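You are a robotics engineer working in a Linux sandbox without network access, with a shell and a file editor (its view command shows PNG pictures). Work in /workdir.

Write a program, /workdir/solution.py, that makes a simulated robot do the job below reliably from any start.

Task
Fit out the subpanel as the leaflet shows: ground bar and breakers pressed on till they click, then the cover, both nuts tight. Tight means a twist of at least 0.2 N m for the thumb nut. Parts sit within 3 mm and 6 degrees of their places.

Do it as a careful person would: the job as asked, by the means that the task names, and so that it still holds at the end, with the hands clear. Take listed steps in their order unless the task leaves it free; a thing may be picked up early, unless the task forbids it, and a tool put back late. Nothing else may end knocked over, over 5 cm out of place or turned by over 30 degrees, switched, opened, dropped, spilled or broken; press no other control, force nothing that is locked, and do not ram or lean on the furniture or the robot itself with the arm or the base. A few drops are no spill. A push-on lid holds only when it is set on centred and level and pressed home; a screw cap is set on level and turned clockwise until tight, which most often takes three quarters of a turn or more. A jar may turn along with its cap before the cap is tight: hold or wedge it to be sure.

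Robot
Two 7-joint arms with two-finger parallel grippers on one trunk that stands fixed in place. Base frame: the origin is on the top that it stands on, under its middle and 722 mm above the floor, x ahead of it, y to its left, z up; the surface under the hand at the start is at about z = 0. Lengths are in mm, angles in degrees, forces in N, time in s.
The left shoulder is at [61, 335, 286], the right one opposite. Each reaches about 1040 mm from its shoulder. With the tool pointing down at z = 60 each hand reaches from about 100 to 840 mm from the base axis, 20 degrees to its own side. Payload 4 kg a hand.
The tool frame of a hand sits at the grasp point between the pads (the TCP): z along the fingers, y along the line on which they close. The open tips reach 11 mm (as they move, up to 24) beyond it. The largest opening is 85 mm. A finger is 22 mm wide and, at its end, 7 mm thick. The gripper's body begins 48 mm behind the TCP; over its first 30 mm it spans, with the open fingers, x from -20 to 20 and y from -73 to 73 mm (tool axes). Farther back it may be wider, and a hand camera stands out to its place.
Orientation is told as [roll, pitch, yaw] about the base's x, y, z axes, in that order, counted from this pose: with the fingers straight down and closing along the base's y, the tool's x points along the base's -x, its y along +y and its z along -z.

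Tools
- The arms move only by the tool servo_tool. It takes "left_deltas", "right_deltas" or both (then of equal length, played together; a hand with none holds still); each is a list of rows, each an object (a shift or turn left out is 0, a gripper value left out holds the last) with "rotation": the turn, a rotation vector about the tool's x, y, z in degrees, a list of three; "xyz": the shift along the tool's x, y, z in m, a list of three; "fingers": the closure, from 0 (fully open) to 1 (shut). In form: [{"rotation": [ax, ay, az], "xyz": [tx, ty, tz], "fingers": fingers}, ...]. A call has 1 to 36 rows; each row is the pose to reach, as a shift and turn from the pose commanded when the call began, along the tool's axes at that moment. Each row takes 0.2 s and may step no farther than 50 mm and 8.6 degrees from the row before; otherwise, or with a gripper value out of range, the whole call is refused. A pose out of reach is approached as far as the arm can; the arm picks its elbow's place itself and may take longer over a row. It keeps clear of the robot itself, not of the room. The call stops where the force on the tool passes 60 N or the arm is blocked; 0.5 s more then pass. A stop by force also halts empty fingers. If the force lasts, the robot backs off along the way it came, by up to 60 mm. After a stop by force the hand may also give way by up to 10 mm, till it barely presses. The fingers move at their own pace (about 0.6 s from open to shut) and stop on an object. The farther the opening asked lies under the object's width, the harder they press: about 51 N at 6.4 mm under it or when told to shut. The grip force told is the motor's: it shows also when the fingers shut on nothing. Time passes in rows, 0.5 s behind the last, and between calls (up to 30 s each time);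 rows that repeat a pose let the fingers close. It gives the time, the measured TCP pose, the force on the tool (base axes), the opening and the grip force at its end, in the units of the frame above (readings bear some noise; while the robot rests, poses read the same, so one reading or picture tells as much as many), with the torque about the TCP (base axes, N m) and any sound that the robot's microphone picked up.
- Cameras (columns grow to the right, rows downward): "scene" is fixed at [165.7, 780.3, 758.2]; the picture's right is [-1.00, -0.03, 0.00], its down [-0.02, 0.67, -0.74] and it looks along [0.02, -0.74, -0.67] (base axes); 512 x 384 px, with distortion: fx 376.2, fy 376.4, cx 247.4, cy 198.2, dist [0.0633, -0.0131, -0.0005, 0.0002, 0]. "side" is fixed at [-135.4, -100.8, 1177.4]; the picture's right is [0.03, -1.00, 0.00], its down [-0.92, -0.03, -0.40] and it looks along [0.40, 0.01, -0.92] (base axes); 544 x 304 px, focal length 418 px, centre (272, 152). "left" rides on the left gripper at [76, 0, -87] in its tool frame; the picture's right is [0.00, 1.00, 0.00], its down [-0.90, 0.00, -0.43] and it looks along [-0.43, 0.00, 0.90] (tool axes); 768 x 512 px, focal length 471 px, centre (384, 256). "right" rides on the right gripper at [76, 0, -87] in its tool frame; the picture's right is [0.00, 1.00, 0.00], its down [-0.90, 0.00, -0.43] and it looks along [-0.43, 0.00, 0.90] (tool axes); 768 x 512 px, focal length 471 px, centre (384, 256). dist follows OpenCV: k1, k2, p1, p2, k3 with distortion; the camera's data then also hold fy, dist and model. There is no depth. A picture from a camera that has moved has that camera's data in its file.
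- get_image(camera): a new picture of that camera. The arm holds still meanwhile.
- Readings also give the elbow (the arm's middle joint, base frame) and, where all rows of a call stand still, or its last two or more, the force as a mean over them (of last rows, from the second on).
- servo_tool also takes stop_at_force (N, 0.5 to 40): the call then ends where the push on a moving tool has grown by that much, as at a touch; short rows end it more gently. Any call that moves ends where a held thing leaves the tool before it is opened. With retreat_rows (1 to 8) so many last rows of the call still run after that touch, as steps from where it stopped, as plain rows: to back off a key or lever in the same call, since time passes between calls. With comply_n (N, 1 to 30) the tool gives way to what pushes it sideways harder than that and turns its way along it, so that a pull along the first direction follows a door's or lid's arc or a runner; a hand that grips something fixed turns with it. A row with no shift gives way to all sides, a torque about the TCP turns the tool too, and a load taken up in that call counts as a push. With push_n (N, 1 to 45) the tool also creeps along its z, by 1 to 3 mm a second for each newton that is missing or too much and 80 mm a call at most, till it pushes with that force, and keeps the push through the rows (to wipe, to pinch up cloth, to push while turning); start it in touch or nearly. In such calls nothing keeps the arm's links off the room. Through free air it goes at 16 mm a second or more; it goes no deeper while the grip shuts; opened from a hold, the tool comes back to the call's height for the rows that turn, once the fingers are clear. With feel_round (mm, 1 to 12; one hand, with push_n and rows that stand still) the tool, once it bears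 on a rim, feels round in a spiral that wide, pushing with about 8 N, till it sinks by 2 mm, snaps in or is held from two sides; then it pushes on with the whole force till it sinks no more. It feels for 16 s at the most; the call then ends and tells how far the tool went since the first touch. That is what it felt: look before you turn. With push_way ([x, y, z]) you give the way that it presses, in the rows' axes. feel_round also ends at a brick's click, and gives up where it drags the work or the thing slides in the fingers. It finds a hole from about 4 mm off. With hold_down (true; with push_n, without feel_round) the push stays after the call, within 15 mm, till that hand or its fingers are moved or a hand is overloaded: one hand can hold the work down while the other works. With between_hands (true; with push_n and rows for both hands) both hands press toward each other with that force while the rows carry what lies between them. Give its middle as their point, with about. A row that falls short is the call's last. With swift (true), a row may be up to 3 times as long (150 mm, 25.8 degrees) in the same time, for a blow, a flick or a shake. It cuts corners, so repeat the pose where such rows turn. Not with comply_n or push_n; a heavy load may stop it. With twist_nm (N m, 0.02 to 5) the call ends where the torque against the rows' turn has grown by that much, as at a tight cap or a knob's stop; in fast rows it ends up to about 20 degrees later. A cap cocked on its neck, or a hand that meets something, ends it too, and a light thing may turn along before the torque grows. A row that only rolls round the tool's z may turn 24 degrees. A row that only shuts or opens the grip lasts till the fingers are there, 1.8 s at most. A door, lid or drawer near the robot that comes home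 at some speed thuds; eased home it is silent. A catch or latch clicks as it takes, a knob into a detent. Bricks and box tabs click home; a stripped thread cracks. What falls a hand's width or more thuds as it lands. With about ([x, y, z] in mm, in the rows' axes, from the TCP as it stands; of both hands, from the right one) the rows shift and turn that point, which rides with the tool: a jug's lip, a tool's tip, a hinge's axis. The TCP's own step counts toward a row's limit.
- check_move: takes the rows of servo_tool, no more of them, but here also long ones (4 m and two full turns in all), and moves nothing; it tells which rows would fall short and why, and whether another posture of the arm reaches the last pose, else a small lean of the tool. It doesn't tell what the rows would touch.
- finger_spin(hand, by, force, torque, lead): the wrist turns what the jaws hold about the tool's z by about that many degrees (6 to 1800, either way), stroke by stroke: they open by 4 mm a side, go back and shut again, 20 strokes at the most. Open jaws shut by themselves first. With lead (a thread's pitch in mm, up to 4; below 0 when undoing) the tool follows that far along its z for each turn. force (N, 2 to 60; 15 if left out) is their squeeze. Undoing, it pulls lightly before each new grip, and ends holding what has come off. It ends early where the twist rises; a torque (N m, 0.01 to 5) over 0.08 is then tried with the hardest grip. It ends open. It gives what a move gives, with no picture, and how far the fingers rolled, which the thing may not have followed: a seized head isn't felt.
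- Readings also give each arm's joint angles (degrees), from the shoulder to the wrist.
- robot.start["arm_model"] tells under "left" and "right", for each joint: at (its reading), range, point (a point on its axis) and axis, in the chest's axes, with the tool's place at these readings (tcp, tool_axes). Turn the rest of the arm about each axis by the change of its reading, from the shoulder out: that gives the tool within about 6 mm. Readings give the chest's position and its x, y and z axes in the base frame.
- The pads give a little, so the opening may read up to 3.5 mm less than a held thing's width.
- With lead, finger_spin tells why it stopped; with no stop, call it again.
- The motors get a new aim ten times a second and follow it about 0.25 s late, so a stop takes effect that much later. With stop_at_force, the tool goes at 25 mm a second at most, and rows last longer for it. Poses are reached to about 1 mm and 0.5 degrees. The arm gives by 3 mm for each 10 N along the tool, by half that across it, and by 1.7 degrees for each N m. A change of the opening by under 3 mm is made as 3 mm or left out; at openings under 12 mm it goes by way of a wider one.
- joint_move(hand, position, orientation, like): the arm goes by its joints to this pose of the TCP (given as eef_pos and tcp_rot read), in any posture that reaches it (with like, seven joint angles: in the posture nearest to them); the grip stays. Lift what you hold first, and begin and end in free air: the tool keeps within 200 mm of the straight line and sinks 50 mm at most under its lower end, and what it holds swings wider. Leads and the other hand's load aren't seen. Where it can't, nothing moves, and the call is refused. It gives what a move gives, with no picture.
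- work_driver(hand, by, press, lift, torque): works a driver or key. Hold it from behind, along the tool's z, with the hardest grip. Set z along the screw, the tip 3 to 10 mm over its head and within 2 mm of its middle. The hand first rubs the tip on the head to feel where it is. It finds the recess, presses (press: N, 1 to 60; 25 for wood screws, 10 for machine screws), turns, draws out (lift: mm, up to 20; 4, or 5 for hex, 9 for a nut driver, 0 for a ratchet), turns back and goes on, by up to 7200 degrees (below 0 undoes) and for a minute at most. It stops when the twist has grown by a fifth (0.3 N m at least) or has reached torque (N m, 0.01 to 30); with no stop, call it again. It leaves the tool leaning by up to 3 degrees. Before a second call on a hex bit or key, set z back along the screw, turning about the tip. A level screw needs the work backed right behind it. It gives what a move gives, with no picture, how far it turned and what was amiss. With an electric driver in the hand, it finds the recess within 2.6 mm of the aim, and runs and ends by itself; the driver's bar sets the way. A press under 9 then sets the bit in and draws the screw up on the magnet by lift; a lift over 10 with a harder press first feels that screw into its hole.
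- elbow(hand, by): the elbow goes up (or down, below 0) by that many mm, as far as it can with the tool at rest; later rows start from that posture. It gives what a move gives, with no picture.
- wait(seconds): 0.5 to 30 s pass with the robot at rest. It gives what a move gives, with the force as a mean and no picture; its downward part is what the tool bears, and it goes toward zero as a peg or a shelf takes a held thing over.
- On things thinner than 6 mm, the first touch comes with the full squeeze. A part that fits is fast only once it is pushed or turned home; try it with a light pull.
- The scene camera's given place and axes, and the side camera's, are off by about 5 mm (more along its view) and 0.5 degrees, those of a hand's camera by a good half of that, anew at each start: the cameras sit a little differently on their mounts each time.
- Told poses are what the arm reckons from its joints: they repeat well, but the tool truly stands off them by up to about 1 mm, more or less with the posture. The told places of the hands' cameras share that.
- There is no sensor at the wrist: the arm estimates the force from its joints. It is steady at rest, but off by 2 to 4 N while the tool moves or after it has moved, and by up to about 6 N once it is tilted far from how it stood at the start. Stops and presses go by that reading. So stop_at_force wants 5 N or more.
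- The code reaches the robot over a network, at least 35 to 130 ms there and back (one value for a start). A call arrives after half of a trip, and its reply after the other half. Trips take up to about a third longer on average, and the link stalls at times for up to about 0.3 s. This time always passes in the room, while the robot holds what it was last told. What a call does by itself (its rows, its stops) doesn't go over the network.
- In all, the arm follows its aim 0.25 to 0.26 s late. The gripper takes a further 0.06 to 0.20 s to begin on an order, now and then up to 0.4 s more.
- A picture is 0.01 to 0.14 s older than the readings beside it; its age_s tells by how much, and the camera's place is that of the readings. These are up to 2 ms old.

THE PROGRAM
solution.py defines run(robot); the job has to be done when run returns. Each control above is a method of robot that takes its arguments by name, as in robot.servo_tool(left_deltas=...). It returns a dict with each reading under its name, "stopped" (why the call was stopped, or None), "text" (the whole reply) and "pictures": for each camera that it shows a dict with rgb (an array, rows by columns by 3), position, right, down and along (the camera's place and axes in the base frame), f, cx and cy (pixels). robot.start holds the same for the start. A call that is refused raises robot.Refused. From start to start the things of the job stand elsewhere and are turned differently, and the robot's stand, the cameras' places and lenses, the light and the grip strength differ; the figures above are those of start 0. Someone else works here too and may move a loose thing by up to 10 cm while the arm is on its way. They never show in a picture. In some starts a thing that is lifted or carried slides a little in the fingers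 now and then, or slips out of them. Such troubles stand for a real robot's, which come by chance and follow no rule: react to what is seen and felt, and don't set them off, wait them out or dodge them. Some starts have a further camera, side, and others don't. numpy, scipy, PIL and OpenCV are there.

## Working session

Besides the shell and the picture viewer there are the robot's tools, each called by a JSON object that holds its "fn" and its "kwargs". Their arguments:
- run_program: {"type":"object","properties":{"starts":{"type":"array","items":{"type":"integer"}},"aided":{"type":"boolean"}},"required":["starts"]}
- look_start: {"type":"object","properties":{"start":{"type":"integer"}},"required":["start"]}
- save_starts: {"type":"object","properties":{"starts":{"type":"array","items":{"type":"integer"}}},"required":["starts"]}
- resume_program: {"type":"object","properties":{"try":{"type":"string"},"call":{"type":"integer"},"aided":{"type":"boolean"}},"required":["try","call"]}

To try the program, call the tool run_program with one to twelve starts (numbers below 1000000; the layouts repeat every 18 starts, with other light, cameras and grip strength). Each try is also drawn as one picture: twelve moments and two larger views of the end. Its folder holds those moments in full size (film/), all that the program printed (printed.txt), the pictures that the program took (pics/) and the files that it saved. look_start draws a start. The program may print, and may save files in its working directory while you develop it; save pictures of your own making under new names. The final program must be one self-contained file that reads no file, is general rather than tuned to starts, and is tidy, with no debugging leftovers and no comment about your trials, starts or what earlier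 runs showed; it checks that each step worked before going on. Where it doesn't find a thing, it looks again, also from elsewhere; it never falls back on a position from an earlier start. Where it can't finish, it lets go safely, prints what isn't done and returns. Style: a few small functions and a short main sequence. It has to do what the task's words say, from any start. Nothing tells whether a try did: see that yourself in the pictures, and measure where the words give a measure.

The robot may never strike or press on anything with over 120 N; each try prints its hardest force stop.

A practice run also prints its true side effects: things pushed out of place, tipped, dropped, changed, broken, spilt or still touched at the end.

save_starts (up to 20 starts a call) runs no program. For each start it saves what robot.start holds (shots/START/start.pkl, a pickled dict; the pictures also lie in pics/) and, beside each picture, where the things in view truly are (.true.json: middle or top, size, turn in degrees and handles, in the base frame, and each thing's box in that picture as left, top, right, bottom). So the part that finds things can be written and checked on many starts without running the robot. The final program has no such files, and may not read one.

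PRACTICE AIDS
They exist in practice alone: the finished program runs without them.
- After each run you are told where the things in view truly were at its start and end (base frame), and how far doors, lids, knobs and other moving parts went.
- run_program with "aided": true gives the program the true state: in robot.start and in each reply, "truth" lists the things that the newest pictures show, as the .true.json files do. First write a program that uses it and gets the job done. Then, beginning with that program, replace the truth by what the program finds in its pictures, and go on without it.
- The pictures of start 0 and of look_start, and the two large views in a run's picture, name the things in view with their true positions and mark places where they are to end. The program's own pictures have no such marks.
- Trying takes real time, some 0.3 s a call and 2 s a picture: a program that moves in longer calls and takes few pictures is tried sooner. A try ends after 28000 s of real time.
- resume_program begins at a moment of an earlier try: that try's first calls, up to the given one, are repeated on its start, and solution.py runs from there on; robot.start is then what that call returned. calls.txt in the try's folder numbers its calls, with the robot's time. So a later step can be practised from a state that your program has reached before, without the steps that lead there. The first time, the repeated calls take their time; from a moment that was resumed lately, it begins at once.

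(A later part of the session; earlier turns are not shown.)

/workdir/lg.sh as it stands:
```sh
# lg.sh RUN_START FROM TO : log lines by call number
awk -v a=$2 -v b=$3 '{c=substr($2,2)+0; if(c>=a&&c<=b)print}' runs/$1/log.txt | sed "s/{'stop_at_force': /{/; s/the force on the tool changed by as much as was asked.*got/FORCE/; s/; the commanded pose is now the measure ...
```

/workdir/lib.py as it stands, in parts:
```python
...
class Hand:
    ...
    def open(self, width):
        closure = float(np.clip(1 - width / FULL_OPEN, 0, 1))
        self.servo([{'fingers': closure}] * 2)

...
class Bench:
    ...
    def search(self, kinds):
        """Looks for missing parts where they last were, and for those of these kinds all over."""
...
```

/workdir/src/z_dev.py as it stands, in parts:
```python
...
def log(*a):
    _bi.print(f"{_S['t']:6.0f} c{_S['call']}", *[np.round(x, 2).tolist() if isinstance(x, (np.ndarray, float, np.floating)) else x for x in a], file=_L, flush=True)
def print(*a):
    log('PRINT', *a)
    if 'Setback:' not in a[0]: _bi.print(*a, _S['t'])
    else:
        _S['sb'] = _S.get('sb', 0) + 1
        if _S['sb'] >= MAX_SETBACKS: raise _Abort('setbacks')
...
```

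```bash
cd /workdir && cat > tw.py <<'E'
import sys,re
for s in sys.argv[1:]:
    print('==',s); prev=None; out=[]
    for l in open(f'runs/{s}/log.txt'):
        m=re.search(r'c(\d+) +\w+ . \[(.*?)\] F \[(.*?)\] T (\S+) w (\S+)',l)
        if 'WIND' in l: print(' '.join(out)); out=[]; print(l.strip()[:90])
        if m:
            P=list(map(float,m[2].split(','))); F=list(map(float,m[3].split(',')));T=float(m[4])
            if 'twist_nm' in l and prev:
                d=(prev[0][5]-P[5]+180)%360-180
                out.append(f"[c{m[1]} {d:.0f} z{P[2]:.1f} dT{T-prev[1]:+.2f} Fz{F[2]:.0f} w{m[5]}{'!' if 'stopped' in l else ''}]")
            prev=(P,T)
    print(' '.join(out))
E
python3 tw.py 015_start20 015_start8 015_start46 | cut -c1-2600
```

```text
== 015_start20
[c117 61 z104.9 dT-0.15 Fz2 w26.9] [c121 120 z104.4 dT+0.05 Fz2 w26.9] [c125 120 z104.8 dT+0.05 Fz1 w26.9] [c129 120 z104.2 dT-0.07 Fz3 w26.9] [c133 120 z104.0 dT-0.01 Fz3 w26.9] [c137 120 z102.7 dT+0.13 Fz1 w26.9] [c141 120 z103.1 dT+0.03 Fz-0 w26.9] [c145 38 z103.1 dT+0.26 Fz0 w26.9!] [c149 120 z102.1 dT-0.14 Fz2 w25.9] [c153 120 z102.2 dT+0.06 Fz2 w25.9] [c157 120 z102.2 dT-0.01 Fz1 w25.9] [c161 120 z101.8 dT-0.01 Fz2 w25.9] [c165 82 z101.7 dT+0.20 Fz2 w25.9!] [c169 120 z101.4 dT-0.09 Fz0 w26.9] [c173 120 z100.7 dT+0.03 Fz1 w26.9] [c177 120 z100.8 dT+0.12 Fz1 w26.9] [c181 120 z100.0 dT+0.04 Fz1 w26.4] [c185 120 z100.3 dT+0.08 Fz1 w26.4] [c189 120 z99.6 dT+0.14 Fz1 w26.4] [c193 120 z99.8 dT+0.07 Fz2 w26.9] [c197 22 z99.8 dT+0.17 Fz1 w25.9!] [c201 6 z99.8 dT-0.31 Fz-1 w26.9!] [c205 25 z99.7 dT-0.09 Fz1 w26.4!] [c209 120 z99.5 dT-0.07 Fz2 w26.9] [c213 120 z98.4 dT+0.02 Fz0 w26.9] [c217 120 z98.2 dT+0.05 Fz-1 w26.9] [c221 120 z98.0 dT+0.16 Fz2 w26.9] [c225 120 z97.9 dT+0.12 Fz1 w26.9] [c229 120 z97.6 dT+0.27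 Fz0 w26.4] [c233 31 z97.7 dT+0.11 Fz1 w26.9!] [c237 120 z97.6 dT+0.14 Fz-0 w26.4] [c241 4 z97.3 dT+0.13 Fz1 w26.9!] [c245 119 z96.7 dT+0.24 Fz-1 w26.4]
581 c245 WIND 3200 (np.float64(3264.172189568869), np.False_)
[c246 -6 z96.7 dT-0.10 Fz-0 w25.9!] [c250 -120 z97.0 dT-0.10 Fz-0 w25.9] [c254 -120 z97.9 dT+0.01 Fz2 w25.9] [c258 -120 z97.6 dT-0.06 Fz2 w25.9] [c262 -120 z98.1 dT+0.01 Fz1 w25.9] [c266 -120 z98.6 dT+0.00 Fz0 w26.4] [c270 -120 z98.8 dT+0.14 Fz1 w25.9] [c274 -120 z98.9 dT+0.11 Fz2 w26.4] [c278 -120 z99.7 dT+0.12 Fz0 w26.4] [c282 -120 z99.8 dT+0.05 Fz2 w25.9] [c286 -120 z99.8 dT-0.18 Fz1 w25.9] [c290 -120 z100.3 dT+0.04 Fz0 w25.9] [c294 -120 z100.3 dT+0.17 Fz1 w26.4] [c298 -120 z100.7 dT-0.01 Fz1 w26.4] [c302 -120 z100.9 dT-0.18 Fz1 w26.4] [c306 -120 z101.8 dT+0.16 Fz1 w26.4] [c310 -120 z101.6 dT-0.04 Fz-0 w26.4] [c314 -120 z101.8 dT-0.23 Fz-0 w26.4] [c318 -120 z102.0 dT-0.01 Fz-0 w26.4] [c322 -120 z102.0 dT+0.00 Fz1 w25.9] [c326 -120 z102.6 dT-0.01 Fz0 w25.9] [c330 -120 z103.5 dT-0.23 Fz-1 w25.9] [c334 -120 z103.3 dT-0.04 Fz0 w25.9] [c338 -107 z103.6 dT-0.28 Fz0 w25.9!] [c342 -120 z104.1 dT-0.03 Fz-2 w26.9] [c346 -120 z104.6 dT+0.11 Fz1 w26.9] [c350 -120 z104.5 dT+0.12 Fz1 w26.9] [c354 -120 z104.9 dT-0.06 Fz2 w26.9] [c358 -120 z104.8 dT-0.06 Fz-1 w26.9] [c362 -120 z106.4 dT+0.04 Fz1 w26.9] [c366 -120 z105.7 dT-0.22 Fz-1 w26.9] [c370 -120 z105.9 dT-0.05 Fz0 w26.9]
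906 c370 WIND -3624.17 (np.float64(-3713.7503683676823), np.False_)
[c403 60 z104.8 dT+0.01 Fz2 w26.9] [c407 120 z104.0 dT-0.09 Fz1 w26.9] [c411 120 z104.3 dT-0.13 Fz0 w26.9] [c415 120 z103.5 dT+0.17 Fz1 w26.9] [c419 120 z103.7 dT-0.02 Fz0 w26.9] [c423 120 z103.3 dT-0.06 Fz1 w26.9] [c427 120 z103.0 dT+0.09 Fz1 w26.9] [c431 120 z102.5 dT-0.04 Fz2 w26.9] [c435 120 z102.1 dT-0.04 Fz1 w26.9] [c439 105 z101.9 dT+0.17 Fz2 w26.4!] [c443 120 z101.4 dT+0.09 Fz2 w26.9] [c447 120 z101.0 dT-0.03 Fz1 w26.9] [c451 120 z101.4 dT+0.13 Fz2 w26.9]
== 015_start8
[c99 60 z104.8 dT+0.08 Fz1 w26.0] [c103 120 z104.3 dT-0.01 Fz1 w26.0] [c107 120 z104.0 dT+0.14 Fz1 w26.0] [c111 120 z103.8 dT-0.01 Fz0 w26.0] [c115 120 z103.8 dT+0.04 Fz1 w26.0] [c119 21 z103.6 dT+0.20 Fz2 w26.0!] [c123 120 z103.4 dT-0.11 Fz1 w26.8] [c127 121 z103.2 dT+0.08 Fz2 w26.8] [c131 120 z102.6 dT+0.02 Fz0 w26.8] [c135 120 z102.7 dT+0.14 Fz1 w26.4] [c139 120 z102.4 dT+0.16 Fz0 w26.4] [c143 120 z102.3 dT+0.19 Fz0 w26.4] [c147 120 z101.9 dT+0.03 Fz1 w26.0] [c151 120 z101.7 dT-0.03 Fz0 w26.0] [c155 120 z101.1 dT-0.05 Fz-1 w26.0] [c159 120 z100.9 dT-0.29 Fz0 w26.0] [c163 120 z100.2 dT+0.14 Fz-0 w26.0] [c167 120 z99.9 dT-0.14 Fz0 w26.0] [c171 120 z99.5 dT+0.23 Fz1 w26.0] [c175 21 z99.9 dT-0.23 Fz2 w26.0!] [c179 99 z99.6 dT-0.23 Fz1 w26.8!] [c183 31 z100.3 dT-0.03 Fz1 w26.4!] [c187 6 z100.1 dT+0.21 Fz1 w26.8!] [c191 9 z100.1 dT-0.21 Fz0 w26.8!] [c195 120 z99.8 dT-0.03 Fz2 w26.0] [c199 120 z99.4 dT-0.05 Fz4 w26.0] [c203 120 z99.1 dT+0.04 Fz1 w26.0] [c207 13 z99.0 dT-0.41 Fz0 w26.8!] [c211 11 z98.9 dT-0.27 Fz0 w26.8!] [c215 15 z98.8 dT-0.32 Fz1 w26.8!] [c219 5 z98.9 dT+0.11 Fz1 w26.4!] [c223 90 z98.7 dT+0.03 Fz1 w26.0!] [c227 3 z99.0 dT+0.17 Fz3 w26.4!] [c231 120 z99.3 dT-0.10 Fz0 w26.0] [c235 62 z98.5 dT-0.06 Fz1 w26.0!] [c239 5 z98.6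 dT+0.00 Fz1 w26.4!] [c243 3 z98.6 dT-0.14 Fz2 w26.4!] [c247 5 z98.6 dT+0.13 Fz1 w26.4!] [c251 11 z98.5 dT-0.16 Fz2 w26.8!] [c255 4 z98.5 dT+0.19 Fz2 w26.4!] [c259 96 z98.4 dT-0.06 Fz3 w26.8!] [c263 5 z98.6 dT+0.06 Fz0 w26.4!] [c267 6 z98.7 dT+0.03 Fz0 w26.4!] [c271 7 z98.6 dT+0.05 Fz2 w26.8!] [c275 120 z98.7 dT+0.26 Fz1 w26.0]
609 c275 WIND 3200 (np.float64(3220.3823287948394), np.False_)
[c276 -6 z98.7 dT-0.35 Fz1 w26.4!]
610 c276 WIND -3580.38 (np.float64(-5.7792360164148855), np.True_)

== 015_start46
[c124 60 z104.6 dT+0.05 Fz-0 w26.7] [c128 120 z104.4 dT+0.00 Fz-1 w26.7] [c132 120 z104.1 dT+0.06 Fz1 w26.7] [c136 120 z103.6 dT+0.00 Fz0 w26.7] [c140 120 z103.2 dT-0.05 Fz-0 w26.7] [c144 120 z102.8 dT+0.04 Fz-0 w26.7] [c148 120 z102.3 dT-0.11 Fz-0 w26.7] [c152 120 z102.8 dT+0.18 Fz0 w26.7] [c156 120 z102.6 dT+0.08 Fz4 w26.7] [c160 120 z102.1 dT+0.17 Fz0 w26.7] [c164 120 z101.6 dT+0.29 Fz2 w26.7] [c168 120 z101.1 dT+0.22 Fz-0 w26.7] [c172 120 z101.4 dT+0.00 Fz1 w26.4] [c176 120 z100.3 dT+0.04 Fz0 w26.4] [c180 120 z100.2 dT+0.11 Fz1 w26.4] [c184 120 z100.0 dT+0.00 Fz1 w26.4] [c188 120 z99.9 dT+0.01 Fz0 w26.4] [c192 120 z99.6 dT-0.05 Fz0 w26.4] [c196 74 z98.9 dT-0.31 Fz0 w26.4!] [c200 3 z99.0 dT-0.02 Fz-1 w26.4!] [c204 13 z98.9 dT-0.23 Fz-0 w26.1!] [c208 20 z99.0 dT-0.11 Fz-0 w26.7!] [c212 14 z99.2 dT-0.42 Fz-1 w26.1!] [c216 14 z99.3 dT-0.51 Fz0 w26.1!] [c220 3 z99.3 dT-0.20 Fz-1 w26.4!] [c224 8 z99.2 dT-0.22 Fz-0 w26.1!] [c228 18 z99.1 dT-0.24 Fz-0 w26.4!] [c232 2 z99.3 dT-0.59 Fz-0 w26.4!] [c236 7 z99.2 dT-0.52 Fz-2 w26.1!] [c240 8 z99.3 dT-0.20 Fz1 w26.1!] [c244 8 z99.3 dT-0.35 Fz-1 w26.1!] [c248 9 z99.5 dT+0.03 Fz-0 w26.1!] [c252 9 z99.5 dT-0.25 Fz0 w26.1!] [c256 14 z99.7 dT+0.02 Fz-1 w26.1!] [c260 3 z99.7 dT-0.58 Fz0 w26.4!] [c264 10 z99.6 dT-0.18 Fz-1 w26.1!] [c268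 13 z99.6 dT-0.33 Fz-0 w26.1!] [c272 2 z99.5 dT-0.47 Fz-1 w26.7!] [c276 2 z99.7 dT-0.29 Fz0 w26.4!] [c280 12 z99.6 dT-0.70 Fz-1 w26.1!] [c284 4 z99.6 dT-0.17 Fz-2 w26.4!] [c288 7 z99.5 dT+0.11 Fz-0 w26.1!] [c292 8 z99.5 dT-0.14 Fz-1 w26.1!] [c296 16 z99.5 dT-0.26 Fz1 w26.4!] [c300 13 z99.1 dT-0.05 Fz-0 w26.1!] [c304 2 z98.9 dT-0.43 Fz-1 w26.7!] [c308 9 z98.9 dT-0.11 Fz0 w26.1!] [c312 9 z98.8 dT-0.40 Fz-1 w26.1!] [c316 10 z98.7 dT-0.33 Fz-0 w26.1!] [c320 10 z98.7 dT-0.53 Fz0 w26.1!] [c324 10 z98.7 dT-0.40 Fz0 w26.1!] [c328 3 z98.6 dT-0.53 Fz0 w26.4!] [c332 7 z98.5 dT-0.38 Fz0 w26.1!] [c336 8 z98.5 dT-0.40 Fz-1 w26.1!] [c340 8 z98.5 dT-0.42 Fz-1 w26.1!] [c344 8 z98.4 dT+0.03 Fz-1 w26.1!] [c348 9 z98.3 dT-0.55 Fz0 w26.1!] [c352 9 z98.2 dT-0.22 Fz-0 w26.1!] [c356 9 z98.2 dT-0.13 Fz-1 w26.1!] [c360 10 z98.1 dT+0.04 Fz-1 w26.1!] [c364 9 z98.1 dT-0.50 Fz-1 w26.1!] [c368 12 z98.0 dT-0.21 Fz-1 w26.1!] [c372 16 z98.3 dT-0.22 Fz0 w26.4!] [c376 16 z98.0 dT-0.15 Fz-0 w26.4!] [c380 14 z98.3 dT-0.33 Fz-2 w26.1!] [c384 2 z98.6 dT-0.17 Fz-1 w26.7!] [c388 17 z98.5 dT-0.44 Fz-1 w26.4!] [c392 14 z98.7 dT+0.08 Fz-1 w26.1!] [c396 16 z98.9 dT-0.30 Fz-0 w26.1!] [c400 15 z99.4 dT-0.25 Fz0 w26.1!] [c404 3 z99.4 dT-0.36 Fz-0 w26.4!] [c408 8 z99.5 dT-0.43 Fz-0 w26.1!] [c412 12 z99.2 dT-0.42 Fz-2 w26.1!] [c416 12 z99.8
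911 c523 WIND 3200 (np.float64(2931.3638343796374), np.False_)
[c524 -2 z99.6 dT+0.07 Fz0 w26.7!] [c528 -18 z99.6 dT+0.43 Fz2 w26.1!] [c532 -2 z99.5 dT+0.36 Fz-1 w26.7!] [c536 -1 z99.3 dT+0.08 Fz1 w26.7!] [c540 -21 z98.9 dT-0.01 Fz-1 w26.4!] [c544 -2 z98.8 dT+0.30 Fz-1 w26.7!] [c548 -121 z98.7 dT-0.31 Fz0 w26.4]
949 c548 WIND -3291.36 (np.float64(-162.59135038259433), np.True_)
```

```bash
cd /workdir && grep -h heard runs/015*/log.txt | head; sh lg.sh 015_start14 160 174 110; python3 tw.py 015_start14 | tail -3 | cut -c1-2600;  sh lg.sh 015_start14 190 204 110; sh lg.sh 015_start17 196 208 170
```

```text
 390 c160 servo r [501.9 -50.5 100.5 0.3 -0.4 -105.9] F [0.7 -0.3 1.0] T 0.14 w 33.6 
 392 c161 servo r [501.4 -50.3 100.6 0.2 -0.4 -105.9] F [-0.2 -0.7 1.3] T 0.13 w 26.7 
 392 c162 servo r [501.4 -50.3 100.6 0.2 -0.4 -105.9] F [0.1 -0.9 1.2] T 0.13 w 26.7 
 393 c163 servo r [501.4 -50.3 100.6 0.2 -0.4 -106.4] F [0.6 -0.7 1.3] T 0.17 w 26.7 
 394 c164 servo r [501.4 -50.3 100.6 0.2 -0.4 -106.8] F [0.8 -0.6 1.5] T 0.16 w 26.7 
 395 c165 servo r [501.4 -50.3 100.6 0.2 -0.4 -106.8] F [0.8 -0.9 1.2] T 0.16 w 26.7 
 396 c166 servo r [501.4 -50.3 100.6 0.2 -0.4 -107.3] F [0.9 -0.3 1.7] T 0.2 w 26.7 
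 396 c167 servo r [501.4 -50.3 100.6 0.2 -0.4 -108.1] F [1.1 -0.6 1.2] T 0.16 w 26.7 
 397 c168 servo r [501.4 -50.3 100.6 0.2 -0.4 -109.0] F [1.1 -0.3 1.3] T 0.17 w 26.7 
 398 c169 servo r [501.4 -50.3 100.6 0.2 -0.4 -110.0] F [1.1 -0.6 2.0] T 0.17 w 26.7 
 399 c170 servo r [501.4 -50.3 100.6 0.2 -0.4 -111.8] F [0.8 0.1 1.5] T 0.19 w 26.7 
 400 c171 servo r [501.4 -50.3 100.6 0.2 -0.4 -116.0] F [0.3 1.0 1.6] T 0.18 w 26.7 
 400 c172 servo r [501.4 -50.3 100.6 0.2 -0.4 -121.9] F [0.9 1.0 0.8] T 0.24 w 26.7 
 402 c173 servo r [501.4 -50.3 100.6 0.2 -0.3 -121.9] F [1.9 1.7 -1.9] T 0.19 w 26.7 
 404 c174 servo r [501.3 -50.1 101.5 0.2 -0.4 -121.9] F [1.3 -0.1 0.7] T 0.14 w 33.1 
[c193 50 z106.1 dT-0.15 Fz1 w26.7] [c197 80 z105.8 dT+0.09 Fz0 w26.7] [c201 68 z105.9 dT+0.18 Fz1 w26.1!] [c205 80 z105.4 dT+0.08 Fz0 w26.7] [c209 80 z106.0 dT+0.00 Fz-0 w26.1] [c213 80 z105.5 dT+0.10 Fz-0 w26.7] [c217 80 z105.5 dT+0.15 Fz-1 w26.7] [c221 80 z105.3 dT+0.04 Fz1 w26.4] [c225 80 z104.3 dT+0.19 Fz1 w26.7] [c229 80 z104.4 dT+0.17 Fz-0 w26.7] [c233 80 z104.4 dT+0.09 Fz-1 w26.4] [c237 80 z103.2 dT+0.07 Fz0 w26.7] [c241 80 z104.4 dT+0.06 Fz1 w26.7] [c245 80 z103.7 dT-0.02 Fz2 w26.1] [c249 80 z103.1 dT+0.00 Fz0 w26.7] [c253 80 z102.8 dT+0.06 Fz-0 w26.7] [c257 80 z103.0 dT+0.03 Fz0 w26.1] [c261 80 z103.1 dT+0.12 Fz0 w26.7] [c265 80 z102.8 dT+0.20 Fz1 w26.7] [c269 16 z102.8 dT+0.22 Fz0 w26.1!] [c273 80 z103.4 dT+0.10 Fz2 w26.7] [c277 80 z102.7 dT+0.14 Fz1 w26.4] [c281 80 z102.0 dT+0.07 Fz-0 w26.7] [c285 80 z102.4 dT+0.10 Fz1 w26.7] [c289 80 z102.1 dT+0.03 Fz1 w26.4] [c293 80 z102.0 dT+0.03 Fz1 w26.7] [c297 80 z101.4 dT-0.07 Fz0 w26.7] [c301 80 z101.1 dT+0.07 Fz0 w26.1] [c305 80 z101.0 dT+0.02 Fz-1 w26.1] [c309 25 z101.1 dT-0.02 Fz-0 w26.4!] [c313 25 z101.2 dT+0.10 Fz2 w26.4!] [c317 22 z101.3 dT+0.22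 Fz1 w26.1!] [c321 22 z101.2 dT+0.03 Fz0 w26.1!] [c325 19 z101.0 dT+0.09 Fz-0 w26.4!] [c329 24 z101.6 dT+0.06 Fz0 w26.4!] [c333 26 z100.8 dT+0.00 Fz-1 w26.4!] [c337 24 z100.9 dT+0.05 Fz0 w26.4!] [c341 21 z100.5 dT-0.01 Fz-0 w26.1!] [c345 23 z100.1 dT+0.02 Fz-0 w26.4!] [c349 24 z99.5 dT+0.00 Fz-1 w26.4!] [c353 22 z99.1 dT-0.04 Fz0 w26.1!] [c357 53 z98.7 dT-0.01 Fz1 w26.1!] [c361 23 z98.2 dT+0.02 Fz1 w26.1!] [c365 54 z98.6 dT-0.11 Fz-1 w26.4!] [c369 80 z98.2 dT+0.10 Fz-0 w26.1] [c373 23 z97.7 dT+0.05 Fz1 w26.4!] [c377 21 z97.7 dT-0.12 Fz0 w26.1!] [c381 23 z97.9 dT+0.07 Fz1 w26.4!] [c385 21 z98.1 dT-0.03 Fz-0 w26.1!] [c389 24 z98.1 dT+0.01 Fz1 w26.4!] [c393 23 z98.2 dT-0.03 Fz-1 w26.1!] [c397 80 z98.3 dT+0.16 Fz-1 w26.1] [c401 56 z98.0 dT-0.24 Fz-0 w26.4!] [c405 25 z97.8 dT+0.17 Fz0 w26.4!] [c409 40 z98.1 dT-0.09 Fz0 w26.7!] [c413 60 z98.1 dT-0.14 Fz-0 w26.7!] [c417 21 z98.0 dT-0.08 Fz1 w26.1!] [c421 80 z98.4 dT-0.03 Fz-1 w26.1] [c425 27 z97.9 dT-0.02 Fz0 w26.4!]
878 c425 WIND 3200 (np.float64(3219.1051386480744), np.False_)
[c426 -30 z98.1 dT+0.00 Fz0 w26.4] [c430 -80 z97.8 dT-0.11 Fz-0 w26.7] [c434 -80 z98.1 dT-0.19 Fz-0 w26.7] [c438 -80 z99.0 dT-0.23 Fz2 w26.4] [c442 -80 z98.8 dT-0.05 Fz-0 w26.7] [c446 -80 z99.0 dT-0.15 Fz-1 w26.7] [c450 -80 z99.4 dT+0.06 Fz-1 w26.4] [c454 -80 z99.4 dT-0.08 Fz0 w26.7] [c458 -80 z99.8 dT-0.09 Fz1 w26.7] [c462 -80 z100.2 dT-0.16 Fz0 w26.4] [c466 -80 z99.7 dT-0.02 Fz-0 w26.7] [c470 -80 z100.0 dT-0.10 Fz1 w26.4] [c474 -23 z100.3 dT-0.16 Fz0 w26.4!] [c478 -80 z100.3 dT-0.23 Fz1 w26.7] [c482 -80 z100.8 dT-0.17 Fz0 w26.7] [c486 -80 z100.6 dT+0.02 Fz-0 w26.1] [c490 -80 z101.2 dT+0.06 Fz-0 w26.7] [c494 -80 z101.1 dT-0.11 Fz0 w26.7] [c498 -80 z101.9 dT-0.15 Fz2 w26.1] [c502 -80 z101.6 dT-0.15 Fz-1 w26.7] [c506 -80 z102.1 dT-0.23 Fz1 w26.7] [c510 -80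 z102.3 dT-0.09 Fz0 w26.1] [c514 -80 z102.2 dT-0.17 Fz-0 w26.7] [c518 -80 z102.5 dT-0.01 Fz-1 w26.7] [c522 -80 z103.1 dT-0.12 Fz4 w26.1]
 434 c190 servo r [755.7 -53.0 136.4 -0.2 9.2 -150.3] F [0.7 0.0 1.1] T 0.15 w 26.7 
 436 c191 servo r [755.7 -52.9 119.8 -0.2 9.2 -150.3] F [-0.1 -0.2 1.9] T 0.24 w 26.7 {8} 
 439 c192 servo r [755.9 -52.7 106.3 -0.3 9.3 -150.2] F [0.8 -1.5 0.9] T 0.26 w 26.7 {8} stopped in row 12 (ri
 439 c192 LOWER thum gap 4.97 off [0.2 0.1 5.0 0.1 0.1 0.1]
 441 c193 servo r [755.5 -49.2 106.1 -0.1 9.4 159.8] F [-1.1 0.3 0.6] T 0.11 w 26.7 {'twist_nm': 0.3} 
 442 c194 servo r [755.6 -49.2 106.1 -0.1 9.4 159.8] F [-0.9 -0.2 1.2] T 0.1 w 33.6 
 445 c195 servo r [757.5 -54.7 106.4 0.2 9.3 -120.2] F [0.6 0.8 0.7] T 0.05 w 33.6 
 446 c196 servo r [756.9 -55.2 105.9 -0.1 9.2 -120.3] F [1.2 0.6 -0.3] T 0.07 w 26.7 
 449 c197 servo r [754.5 -48.7 105.8 0.0 9.3 159.8] F [-3.0 -1.6 0.1] T 0.16 w 26.7 {'twist_nm': 0.3} 
 450 c198 servo r [755.6 -49.0 105.4 0.0 9.3 159.7] F [0.4 -0.8 -0.2] T 0.07 w 33.1 
 453 c199 servo r [757.7 -54.6 105.1 -0.1 9.2 -120.3] F [1.8 1.4 0.3] T 0.02 w 33.1 
 455 c200 servo r [757.1 -54.6 105.9 -0.1 9.2 -120.3] F [1.0 0.8 0.1] T 0.02 w 26.1 
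 458 c201 servo r [754.9 -50.0 105.9 -0.2 9.4 171.8] F [-1.1 -0.6 1.1] T 0.2 w 26.1 {'twist_nm': 0.3} stopped 
 460 c202 servo r [754.9 -50.0 105.9 -0.2 9.4 171.8] F [-0.9 -0.5 0.8] T 0.23 w 33.6 
 462 c203 servo r [756.2 -53.9 105.9 0.1 9.4 -120.1] F [0.4 0.5 0.0] T 0.03 w 33.6 
 463 c204 servo r [756.8 -54.8 105.6 0.2 9.3 -120.2] F [0.5 0.1 0.8] T 0.05 w 26.7 
 437 c196 servo r [757.6 -51.4 122.6 -0.1 6.4 -149.9] F [-0.2 0.4 -0.1] T 0.18 w 26.9 {8} 
 438 c197 servo r [758.3 -50.6 122.3 -0.1 6.4 -149.9] F [0.1 0.7 -0.2] T 0.11 w 26.9 
 439 c198 servo r [758.4 -50.9 122.2 -0.1 6.4 -149.9] F [0.0 0.5 -0.1] T 0.12 w 26.9 
 439 c199 servo r [757.9 -51.9 122.3 -0.1 6.4 -149.9] F [0.2 0.8 0.0] T 0.11 w 26.9 
 440 c200 servo r [757.9 -51.7 122.4 -0.1 6.4 -149.9] F [0.3 0.9 0.0] T 0.11 w 26.9 
 443 c201 servo r [757.2 -51.3 106.1 0.0 6.2 -150.0] F [-1.8 -1.3 0.5] T -0.05 w 26.9 {8} stopped in row 11 (right hand): FORCE 
 443 c201 LOWER thum gap 2.63 off [-0.9 -0.1 2.7 1.1 -1.9 -0.1]
 444 c202 servo r [757.2 -51.3 106.1 0.0 6.2 -150.0] F [-4.5 -1.5 1.2] T -0.07 w 26.9 {'twist_nm': 0.3} 
 446 c203 servo r [757.2 -51.3 105.9 0.0 6.2 -150.0] F [-0.2 0.3 -0.2] T -0.06 w 33.6 
 446 c204 servo r [757.2 -51.3 106.0 0.0 6.2 -150.0] F [-0.2 0.3 -0.1] T -0.05 w 33.6 
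 448 c205 servo r [757.2 -51.3 106.1 0.0 6.2 -150.0] F [-0.3 0.4 -0.3] T -0.05 w 26.9 
 448 c206 servo r [757.2 -51.3 106.1 0.0 6.2 -150.0] F [-0.3 0.5 -0.2] T -0.05 w 26.9 {'twist_nm': 0.3} 
 449 c207 servo r [757.2 -51.3 106.0 0.0 6.2 -150.0] F [-0.1 0.4 -0.4] T -0.05 w 32.8 
 450 c208 servo r [757.2 -51.3 106.0 0.0 6.2 -150.0] F [-0.2 0.3 -0.5] T -0.06 w 32.8 
```

```bash
cd /workdir && python3 tw.py 015_start39 015_start53 | cut -c1-1900; sh lg.sh 015_start46 94 101 400; sh lg.sh 015_start39 132 135 400;  sh lg.sh 015_start17 102 106 400
```

```text
== 015_start39
[c134 20 z104.5 dT-0.02 Fz3 w26.4] [c138 80 z102.6 dT+0.12 Fz1 w26.8] [c142 80 z102.4 dT-0.22 Fz-1 w26.4] [c146 80 z102.1 dT+0.12 Fz-3 w26.4] [c150 80 z101.7 dT-0.09 Fz1 w26.8] [c154 80 z101.9 dT-0.11 Fz-1 w26.4] [c158 80 z101.3 dT-0.14 Fz2 w26.4] [c162 80 z101.6 dT+0.12 Fz-0 w26.8] [c166 80 z101.1 dT+0.11 Fz0 w26.4] [c170 80 z100.9 dT+0.00 Fz-0 w26.8] [c174 33 z100.8 dT+0.18 Fz-0 w26.8!] [c178 80 z100.7 dT+0.12 Fz-2 w26.8] [c182 80 z100.5 dT+0.10 Fz-1 w26.8] [c186 80 z100.2 dT+0.00 Fz-2 w26.4] [c190 80 z100.1 dT-0.04 Fz-1 w26.8] [c194 80 z100.0 dT-0.03 Fz-0 w26.8] [c198 80 z99.3 dT+0.12 Fz-1 w26.4] [c202 80 z99.2 dT+0.02 Fz-1 w26.8] [c206 80 z99.6 dT+0.16 Fz-1 w26.8] [c210 80 z98.9 dT-0.21 Fz-2 w26.0] [c214 80 z98.6 dT-0.06 Fz-0 w26.8] [c218 21 z99.0 dT+0.29 Fz-1 w26.8!] [c222 80 z98.7 dT+0.09 Fz1 w26.0] [c226 80 z98.4 dT+0.00 Fz1 w26.8] [c230 80 z98.5 dT-0.07 Fz-1 w26.8] [c234 80 z98.7 dT+0.11 Fz-1 w26.0] [c238 80 z98.1 dT-0.04 Fz-2 w26.8] [c242 80 z98.2 dT+0.12 Fz-1 w26.8] [c246 80 z97.9 dT+0.14 Fz0 w26.0] [c250 15 z97.2 dT-0.29 Fz-1 w26.8!] [c254 6 z96.1 dT+0.09 Fz0 w26.0!] [c258 7 z96.2 dT-0.17 Fz-2 w26.0!] [c262 8 z96.2 dT-0.21 Fz-1 w26.0!] [c266 11 z96.1 dT-0.16 Fz-0 w26.0!] [c270 14 z95.9 dT-0.32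 Fz-2 w26.4!] [c274 11 z95.7 dT-0.20 Fz-1 w26.0!] [c278 12 z95.5 dT-0.10 Fz2 w26.0!] [c282 14 z95.5 dT-0.29 Fz-3 w26.0!] [c286 16 z95.3 dT-0.17 Fz-2 w26.4!] [c290 13 z95.3 dT-0.08 Fz-3 w26.0!] [c294 14 z95.3 dT-0.11 Fz-1 w26.0!] [c298 3 z95.2 dT-0.29 Fz-2 w26.4!] [c302 8 z95.2 dT-0.16 Fz-1 w26.0!] [c306 9 z95.2 dT-0.44 Fz1 w26.0!] [c310 11 z93.9 dT-0.26 Fz-0 w26.0!] [c314 10 z93.6 dT-0.40 Fz-1 w26.0!] [c318 11 z93.5 dT-0.18 Fz-0 w26.0!] [c322 10 z93.7 dT-0.37 Fz0 w26.0!] [c326 11 z93.4 dT-0.18 Fz0 w26.0!] [c330 12 z93.1 dT-0.40 Fz1 w26.0!] [c334 10 z92.7 dT-0.23 Fz1 w26.0!] [c338 12 z92.5 dT-0.45 Fz-0 w26.0!] [c342 14 z92.4 dT-0.05 Fz-1 w26.4!] [c346 10 z92.7 dT-0.26 F
882 c533 WIND 3200 (np.float64(3176.578629978669), np.False_)
[c534 -60 z92.7 dT+0.07 Fz2 w26.4] [c538 -117 z93.1 dT+0.04 Fz-1 w26.0!] [c542 -120 z93.9 dT+0.10 Fz-0 w26.0] [c546 -120 z94.3 dT-0.01 Fz1 w26.0] [c550 -120 z94.4 dT+0.03 Fz2 w26.0] [c554 -120 z94.6 dT+0.14 Fz-2 w26.0] [c558 -120 z95.0 dT-0.02 Fz-3 w26.0] [c562 -120 z95.3 dT+0.01 Fz1 w26.0] [c566 -120 z95.9 dT+0.06 Fz2 w26.0] [c570 -120 z95.7 dT-0.05 Fz-2 w26.0] [c574 -120 z96.3 dT-0.12 Fz-1 w26.0] [c578 -120 z96.3 dT-0.10 Fz-1 w26.0] [c582 -120 z97.3 dT+0.10 Fz-1 w26.0] [c586 -120 z96.7 dT+0.06 Fz-3 w26.0] [c590 -120 z97.5 dT-0.01 Fz0 w26.0] [c594 -120 z97.5 dT+0.17 Fz-1 w26.0] [c598 -120 z97.9 dT+0.07 Fz1 w26.0] [c602 -120 z98.6 dT+0.05 Fz0 w26.0] [c606 -120 z98.9 dT+0.01 Fz2 w26.0] [c610 -120 z98.8 dT-0.07 Fz-2 w26.0]
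== 015_start53
[c98 60 z104.8 dT+0.01 Fz2 w26.9] [c102 120 z104.5 dT+0.01 Fz1 w26.9] [c106 120 z104.6 dT-0.08 Fz-0 w26.9] [c110 120 z104.3 dT+0.11 Fz4 w26.9] [c114 120 z103.7 dT-0.01 Fz2 w26.9] [c118 120 z103.6 dT-0.07 Fz-0 w26.9] [c122 120 z103.4 dT-0.03 Fz2 w26.9] [c126 120 z102.6 dT+0.08 Fz1 w26.9] [c130 120 z102.6 dT+0.08 Fz-1 w26.9] [c134 120 z102.2 dT+0.02 Fz1 w26.9] [c138 120 z101.8 dT-0.03 Fz0 w26.4] [c142 120 z102.0 dT-0.06 Fz1 w26.4] [c146 120 z101.6 dT+0.05 Fz3 w26.4] [c150 120 z101.1 dT-0.01 Fz1 w26.4] [c154 120 z100.8 dT+0.12 Fz-0 w26.4] [c158 120 z100.4 dT-0.10 Fz2 w25.9] [c162 120 z99.6 dT-0.10 Fz0 w25.9] [c166 120 z99.8 dT+0.01 Fz0 w25.9] [c170 61 z99.4 dT-0.11 Fz1 w25.9!] [c174 10 z99.4 dT-0.21 Fz1 w25.9!] [c178 13 z99.4 dT-0.17 Fz2 w26.4!] [c182 16 z99.2 dT-0.16 Fz1 w26.4!] [c186 13 z99.4 dT-0.21 Fz0 w26.4!] [c190 15 z99.2 dT-0.12 Fz2 w26.4!] [c194 14 z98.9 dT-0.09 Fz2 w26.4!] [c198 13 z98.8 dT-0.02 Fz0 w26.4!] [c202 17 z98.7 dT-0.24 Fz0 w26.9!] [c206 14 z98.6 dT-0.08 Fz2 w26.4!] [c210 14 z98.2 dT-0.04 Fz2 w26.4!] [c214 14 z98.8 dT-0.15 Fz1 w26.4!] [c218 13 z98.5 dT-0.05 Fz2 w26.4!] [c222 13 z98.1 dT+0.00 Fz0 w26.4!] [c226 13 z98.2 dT-0.05 Fz2 w26.4!] [c230 13 z98.2 dT-0.01 Fz-0 w26.4!] [c234 14 z98.5 dT-0.04 Fz1 w26.4!] [c238 13 z98.7 dT-0.10 Fz1 w26.4!] [c242 18 z99.0 dT-0.20 Fz1 w26.9!] [c246 13 z99.0 dT+0.04 Fz2 w26.4!] [c250 14 z99.5 dT+0.00 Fz1 w26.4!] [c254 14 z99.4 dT-0.08 Fz1 w26.4!] [c258 17 z99.7 dT-0.17 Fz2 w26.9!] [c262 12 z99.6 dT-0.03 Fz2 w26.4!] [c266 14 z99.9 dT-0.04 Fz2 w26.4!] [c270 12 z99.8 dT-0.03 Fz2 w26.4!] [c274 13 z99.3 dT-0.14 Fz2 w26.4!] [c278 13 z98.9 dT-0.04 Fz0 w26.4!] [c282 15 z99.0 dT-0.13 Fz1 w26.4!] [c286 14 z99.3 dT-0.12 Fz2 w26.4!] [c290 14 z99.3 dT-0.07 Fz0 w26.4!] [c294 12 z99.5 dT-0.03 Fz2 w26.4!] [c298 12 z99.2 dT+0.04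 Fz1 w26.4!] [c302 14 z100.0 dT-0.06 Fz-1 w26.4!] [c306 13 z100.4 dT-0.14 Fz2 w26.4!] [c310 13 z100.3 dT-0.01
776 c474 WIND 3200 (np.float64(3218.3857517646297), np.False_)

 230 c94 servo r [347.3 -188.7 136.8 0.1 0.1 -45.0] F [0.0 0.1 -5.3] T -0.03 w 11.9 
 232 c95 servo r [348.1 -188.4 116.8 0.1 0.1 -45.0] F [1.1 0.6 -4.3] T 0.01 w 11.9 {8} 
 234 c96 servo r [347.9 -188.0 107.9 0.2 0.7 -45.1] F [0.1 -0.3 -3.3] T -0.03 w 11.9 {8} stopped in row 8 (right hand): FORCE 
 234 c96 LOWER cove gap 9.84 off [-0.8 0.3 9.8 0.1 0.8 -0.2]
 235 c97 servo r [348.0 -187.8 107.6 0.0 0.4 -45.1] F [-1.4 -1.2 7.0] T 0.09 w 11.9 {'push_n': 10} 
 240 c98 servo r [346.1 -188.9 98.7 -0.0 -5.0 -45.3] F [-0.3 1.2 -2.7] T -0.09 w 11.9 {'push_n': 10 'feel_round': 2} stopped in row 2 (right hand): it sank and bears again or is held from two sides ['the right tool went since the first touch: [-1.9 -1.3 -8.8]' 'stopped in row 2 (right hand): it sank and bears again or is held from two sides; the commanded pose is now the measured one']
 240 c99 servo r [346.3 -188.9 98.7 0.0 -4.9 -45.3] F [0.1 1.1 -4.2] T -0.02 w 11.9 
 242 c100 servo r [346.3 -188.8 98.7 0.0 -4.9 -45.3] F [0.3 0.5 -0.6] T -0.02 w 17.5 
 244 c101 servo r [344.6 -186.8 149.4 0.1 -5.0 -45.3] F [0.7 -0.2 -1.7] T -0.1 w 17.5 
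 244 c101 PLAN thumb nut left w26 sp16 lean 0/0 cost 66 [267.5 -0.2 0.0 0.0 0.0 2.3] -> SEAT [247.3 -106.2 67.7 0.0 -0.1 -45.0] cpu 1
 296 c132 servo l [300.3 -151.0 111.4 -0.4 0.7 -29.7] F [-0.1 -0.2 -1.1] T -0.22 w 26.8 {8} stopped in row 7 (left hand): FORCE 
 296 c132 LOWER thum gap 12.79 off [0.2 0.6 12.8 -0.2 0.1 -0.0]
 297 c133 servo l [300.0 -150.5 104.5 -0.4 0.7 -29.6] F [-0.5 -0.6 3.8] T -0.07 w 26.4 {'push_n': 10} 
 298 c134 servo l [300.1 -150.5 104.5 -0.4 0.7 -49.3] F [-2.9 2.3 3.4] T -0.09 w 26.4 {'twist_nm': 0.3} 
 300 c135 servo l [300.1 -150.4 104.4 -0.4 0.7 -49.3] F [-0.8 -0.8 -1.2] T -0.15 w 33.2 
 235 c102 servo r [502.1 -51.0 112.7 -0.1 -0.1 -90.1] F [0.7 1.1 -0.3] T 0.13 w 26.9 {8} stopped in row 7 (right hand): FORCE 
 235 c102 LOWER thum gap 13.71 off [0.7 -0.4 13.7 0.0 0.1 0.1]
 236 c103 servo r [502.1 -51.0 112.7 0.2 -0.0 -90.1] F [-0.6 -0.8 11.1] T 0.12 w 26.9 {'push_n': 10} 
 240 c104 servo r [501.2 -49.9 104.8 0.0 -0.1 -90.1] F [-0.2 1.6 0.4] T 0.16 w 26.9 {'push_n': 10 'feel_round': 2} stopped in row 2 (right hand): it sank and bears again or is held from two sides ['the right tool went since the first touch: [-1.1 1.0 -8.0]' 'stopped in row 2 (right hand): it sank and bears again or is held from two sides; the commanded pose is now the measured one']
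 242 c105 servo r [501.4 -50.1 104.6 0.0 -0.0 -150.1] F [3.0 0.3 -0.5] T 0.24 w 26.9 {'twist_nm': 0.3} 
 243 c106 servo r [500.5 -49.5 104.7 0.0 -0.0 -150.1] F [-0.1 2.0 -0.6] T 0.22 w 32.8 
```

```bash
cd /workdir && grep -h "torque grew" runs/015_start53/log.txt | head -1 | cut -c100-; sh lg.sh 015_start53 470 480 250; head -c 1500 runs/015_start53/calls.txt; grep -n "twist\|servo_tool\|about" mock.py | head -20
```

```text
twist_nm': 0.3} stopped in row 9 (right hand): the torque grew by the amount asked; the commanded pose is now the measured one 
 770 c470 servo r [499.3 -40.0 104.0 -3.2 3.7 -76.1] F [2.1 2.1 1.5] T -0.07 w 26.4 {'twist_nm': 0.3} stopped in row 4 (right hand): the torque grew by the amount asked 
 772 c471 servo r [499.4 -42.0 104.1 -3.5 3.4 -75.9] F [1.9 0.2 0.2] T -0.02 w 33.3 
 773 c472 servo r [499.5 -42.1 103.8 -1.9 4.3 -60.1] F [3.1 -2.1 -1.0] T 0.0 w 33.3 
 774 c473 servo r [497.6 -43.3 103.8 -2.5 4.3 -60.2] F [-1.5 -5.9 2.0] T 0.01 w 26.9 
 776 c474 servo r [504.2 -33.6 104.4 -3.7 3.4 -96.9] F [4.7 4.1 1.2] T 0.03 w 21.6 {'twist_nm': 0.3} stopped in row 6 (right hand): the torque grew by the amount asked 
 776 c474 WIND 3200 (np.float64(3218.3857517646297) np.False_)
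 776 c474 REFUSED right the thumb nut slipped out [16.0 46.0 -26.0 82.0 16.0 58.0 57.0] [] w 20.3
 776 c475 PRINT Setback: the thumb nut slipped out.
 779 c476 servo r [501.9 -26.8 105.3 -3.4 4.7 -78.4] F [-1.9 0.9 0.9] T 0.06 w 0.0 
 780 c477 servo r [502.6 -26.9 130.2 -3.3 4.5 -78.5] F [2.0 -1.9 0.6] T -0.06 w 0.0 
 780 c477 INSPECT [502.0 -27.0 105.0] 3 ['thum']
 782 c478 servo r [502.6 -26.8 129.8 -3.3 4.5 -78.4] F [2.1 -1.5 0.6] T -0.06 w 85.0 
 784 c479 joint r [581.9 -57.7 288.6 0.0 25.7 -89.8] F [3.3 -2.3 2.3] T 0.22 w 85.0 
 784 c480 pic 22 right
 784 c480 seen 15 A 0.79 d0.9; thum 0.88 d0.6; 20 A 0.64 d0.2; 15 A 0.77 d0.8;
1 2.0 s servo_tool
2 3.7 s servo_tool
3 6.3 s joint_move
4 8.7 s joint_move
5 11.5 s joint_move
6 11.6 s get_image
7 15.3 s joint_move
8 15.4 s get_image
9 19.6 s joint_move
10 22.6 s joint_move
11 25.7 s joint_move
12 28.7 s joint_move
13 30.5 s joint_move
14 30.6 s get_image
15 33.7 s joint_move
16 35.2 s joint_move
17 35.3 s get_image
18 38.2 s joint_move
19 39.6 s joint_move
20 41.8 s joint_move
21 44.2 s joint_move
22 46.7 s joint_move
23 48.3 s joint_move
24 48.4 s get_image
25 50.5 s joint_move
26 52.4 s joint_move
27 54.3 s joint_move
28 56.5 s joint_move
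29 56.6 s get_image
30 59.7 s joint_move
31 59.8 s get_image
32 64.4 s joint_move
33 67.4 s joint_move
34 70.5 s joint_move
35 73.5 s joint_move
36 75.3 s joint_move
37 75.4 s get_image
38 78.5 s joint_move
39 79.9 s joint_move
40 80.0 s get_image
41 83.1 s joint_move
42 84.5 s joint_move
43 86.6 s joint_move
44 89.1 s joint_move
45 91.6 s joint_move
46 93.2 s joint_move
47 93.3 s get_image
48 96.5 s joint_move
49 99.8 s joint_move
50 103.1 s joint_move
51 106.4 s joint_move
52 109.7 s joint_move
53 109.8 s get_image
54 113.1 s joint_move
55 116.1 s joint_move
56 119.1 s joint_move
57 122.2 s joint_move
58 125.2 s joint_move
59 125.3 s get_image
60 127.4 s joint_move
61 127.5 s get_image
62 131.0 s joint_move
63 134.3 s joint_move
64 134.4 s get_image
65 137.8 s joint_move
66 140.2 s joint_move
67 142.7 s joint_move
68 145.1 s joint_move
69 145.1 s get_image
70 148.2 s joint_move
71 151.2 s joint_move
72 151.3 s get_43:    def servo_tool(s,left_deltas=None,right_deltas=None,stop_at_force=None,about=(0,0,0),twist_nm=None,push_n=None,**k):
49:            prev=st; P=s.cmd[side]=base@pose(*about)@screw(st)@inv(pose(*about)); F=0
50:            if twist_nm and s.held[side]:
53:                if t.turned>2130: s.set(side,P); s.R[side+'_torque']=[0,0,.45]; return s.reply(2,'twist')
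83:        return s.reply(d/12+3,None if s.left else 'the twist at the wrist rose to the torque asked for',f'fingers rolled: {d}.0')
```

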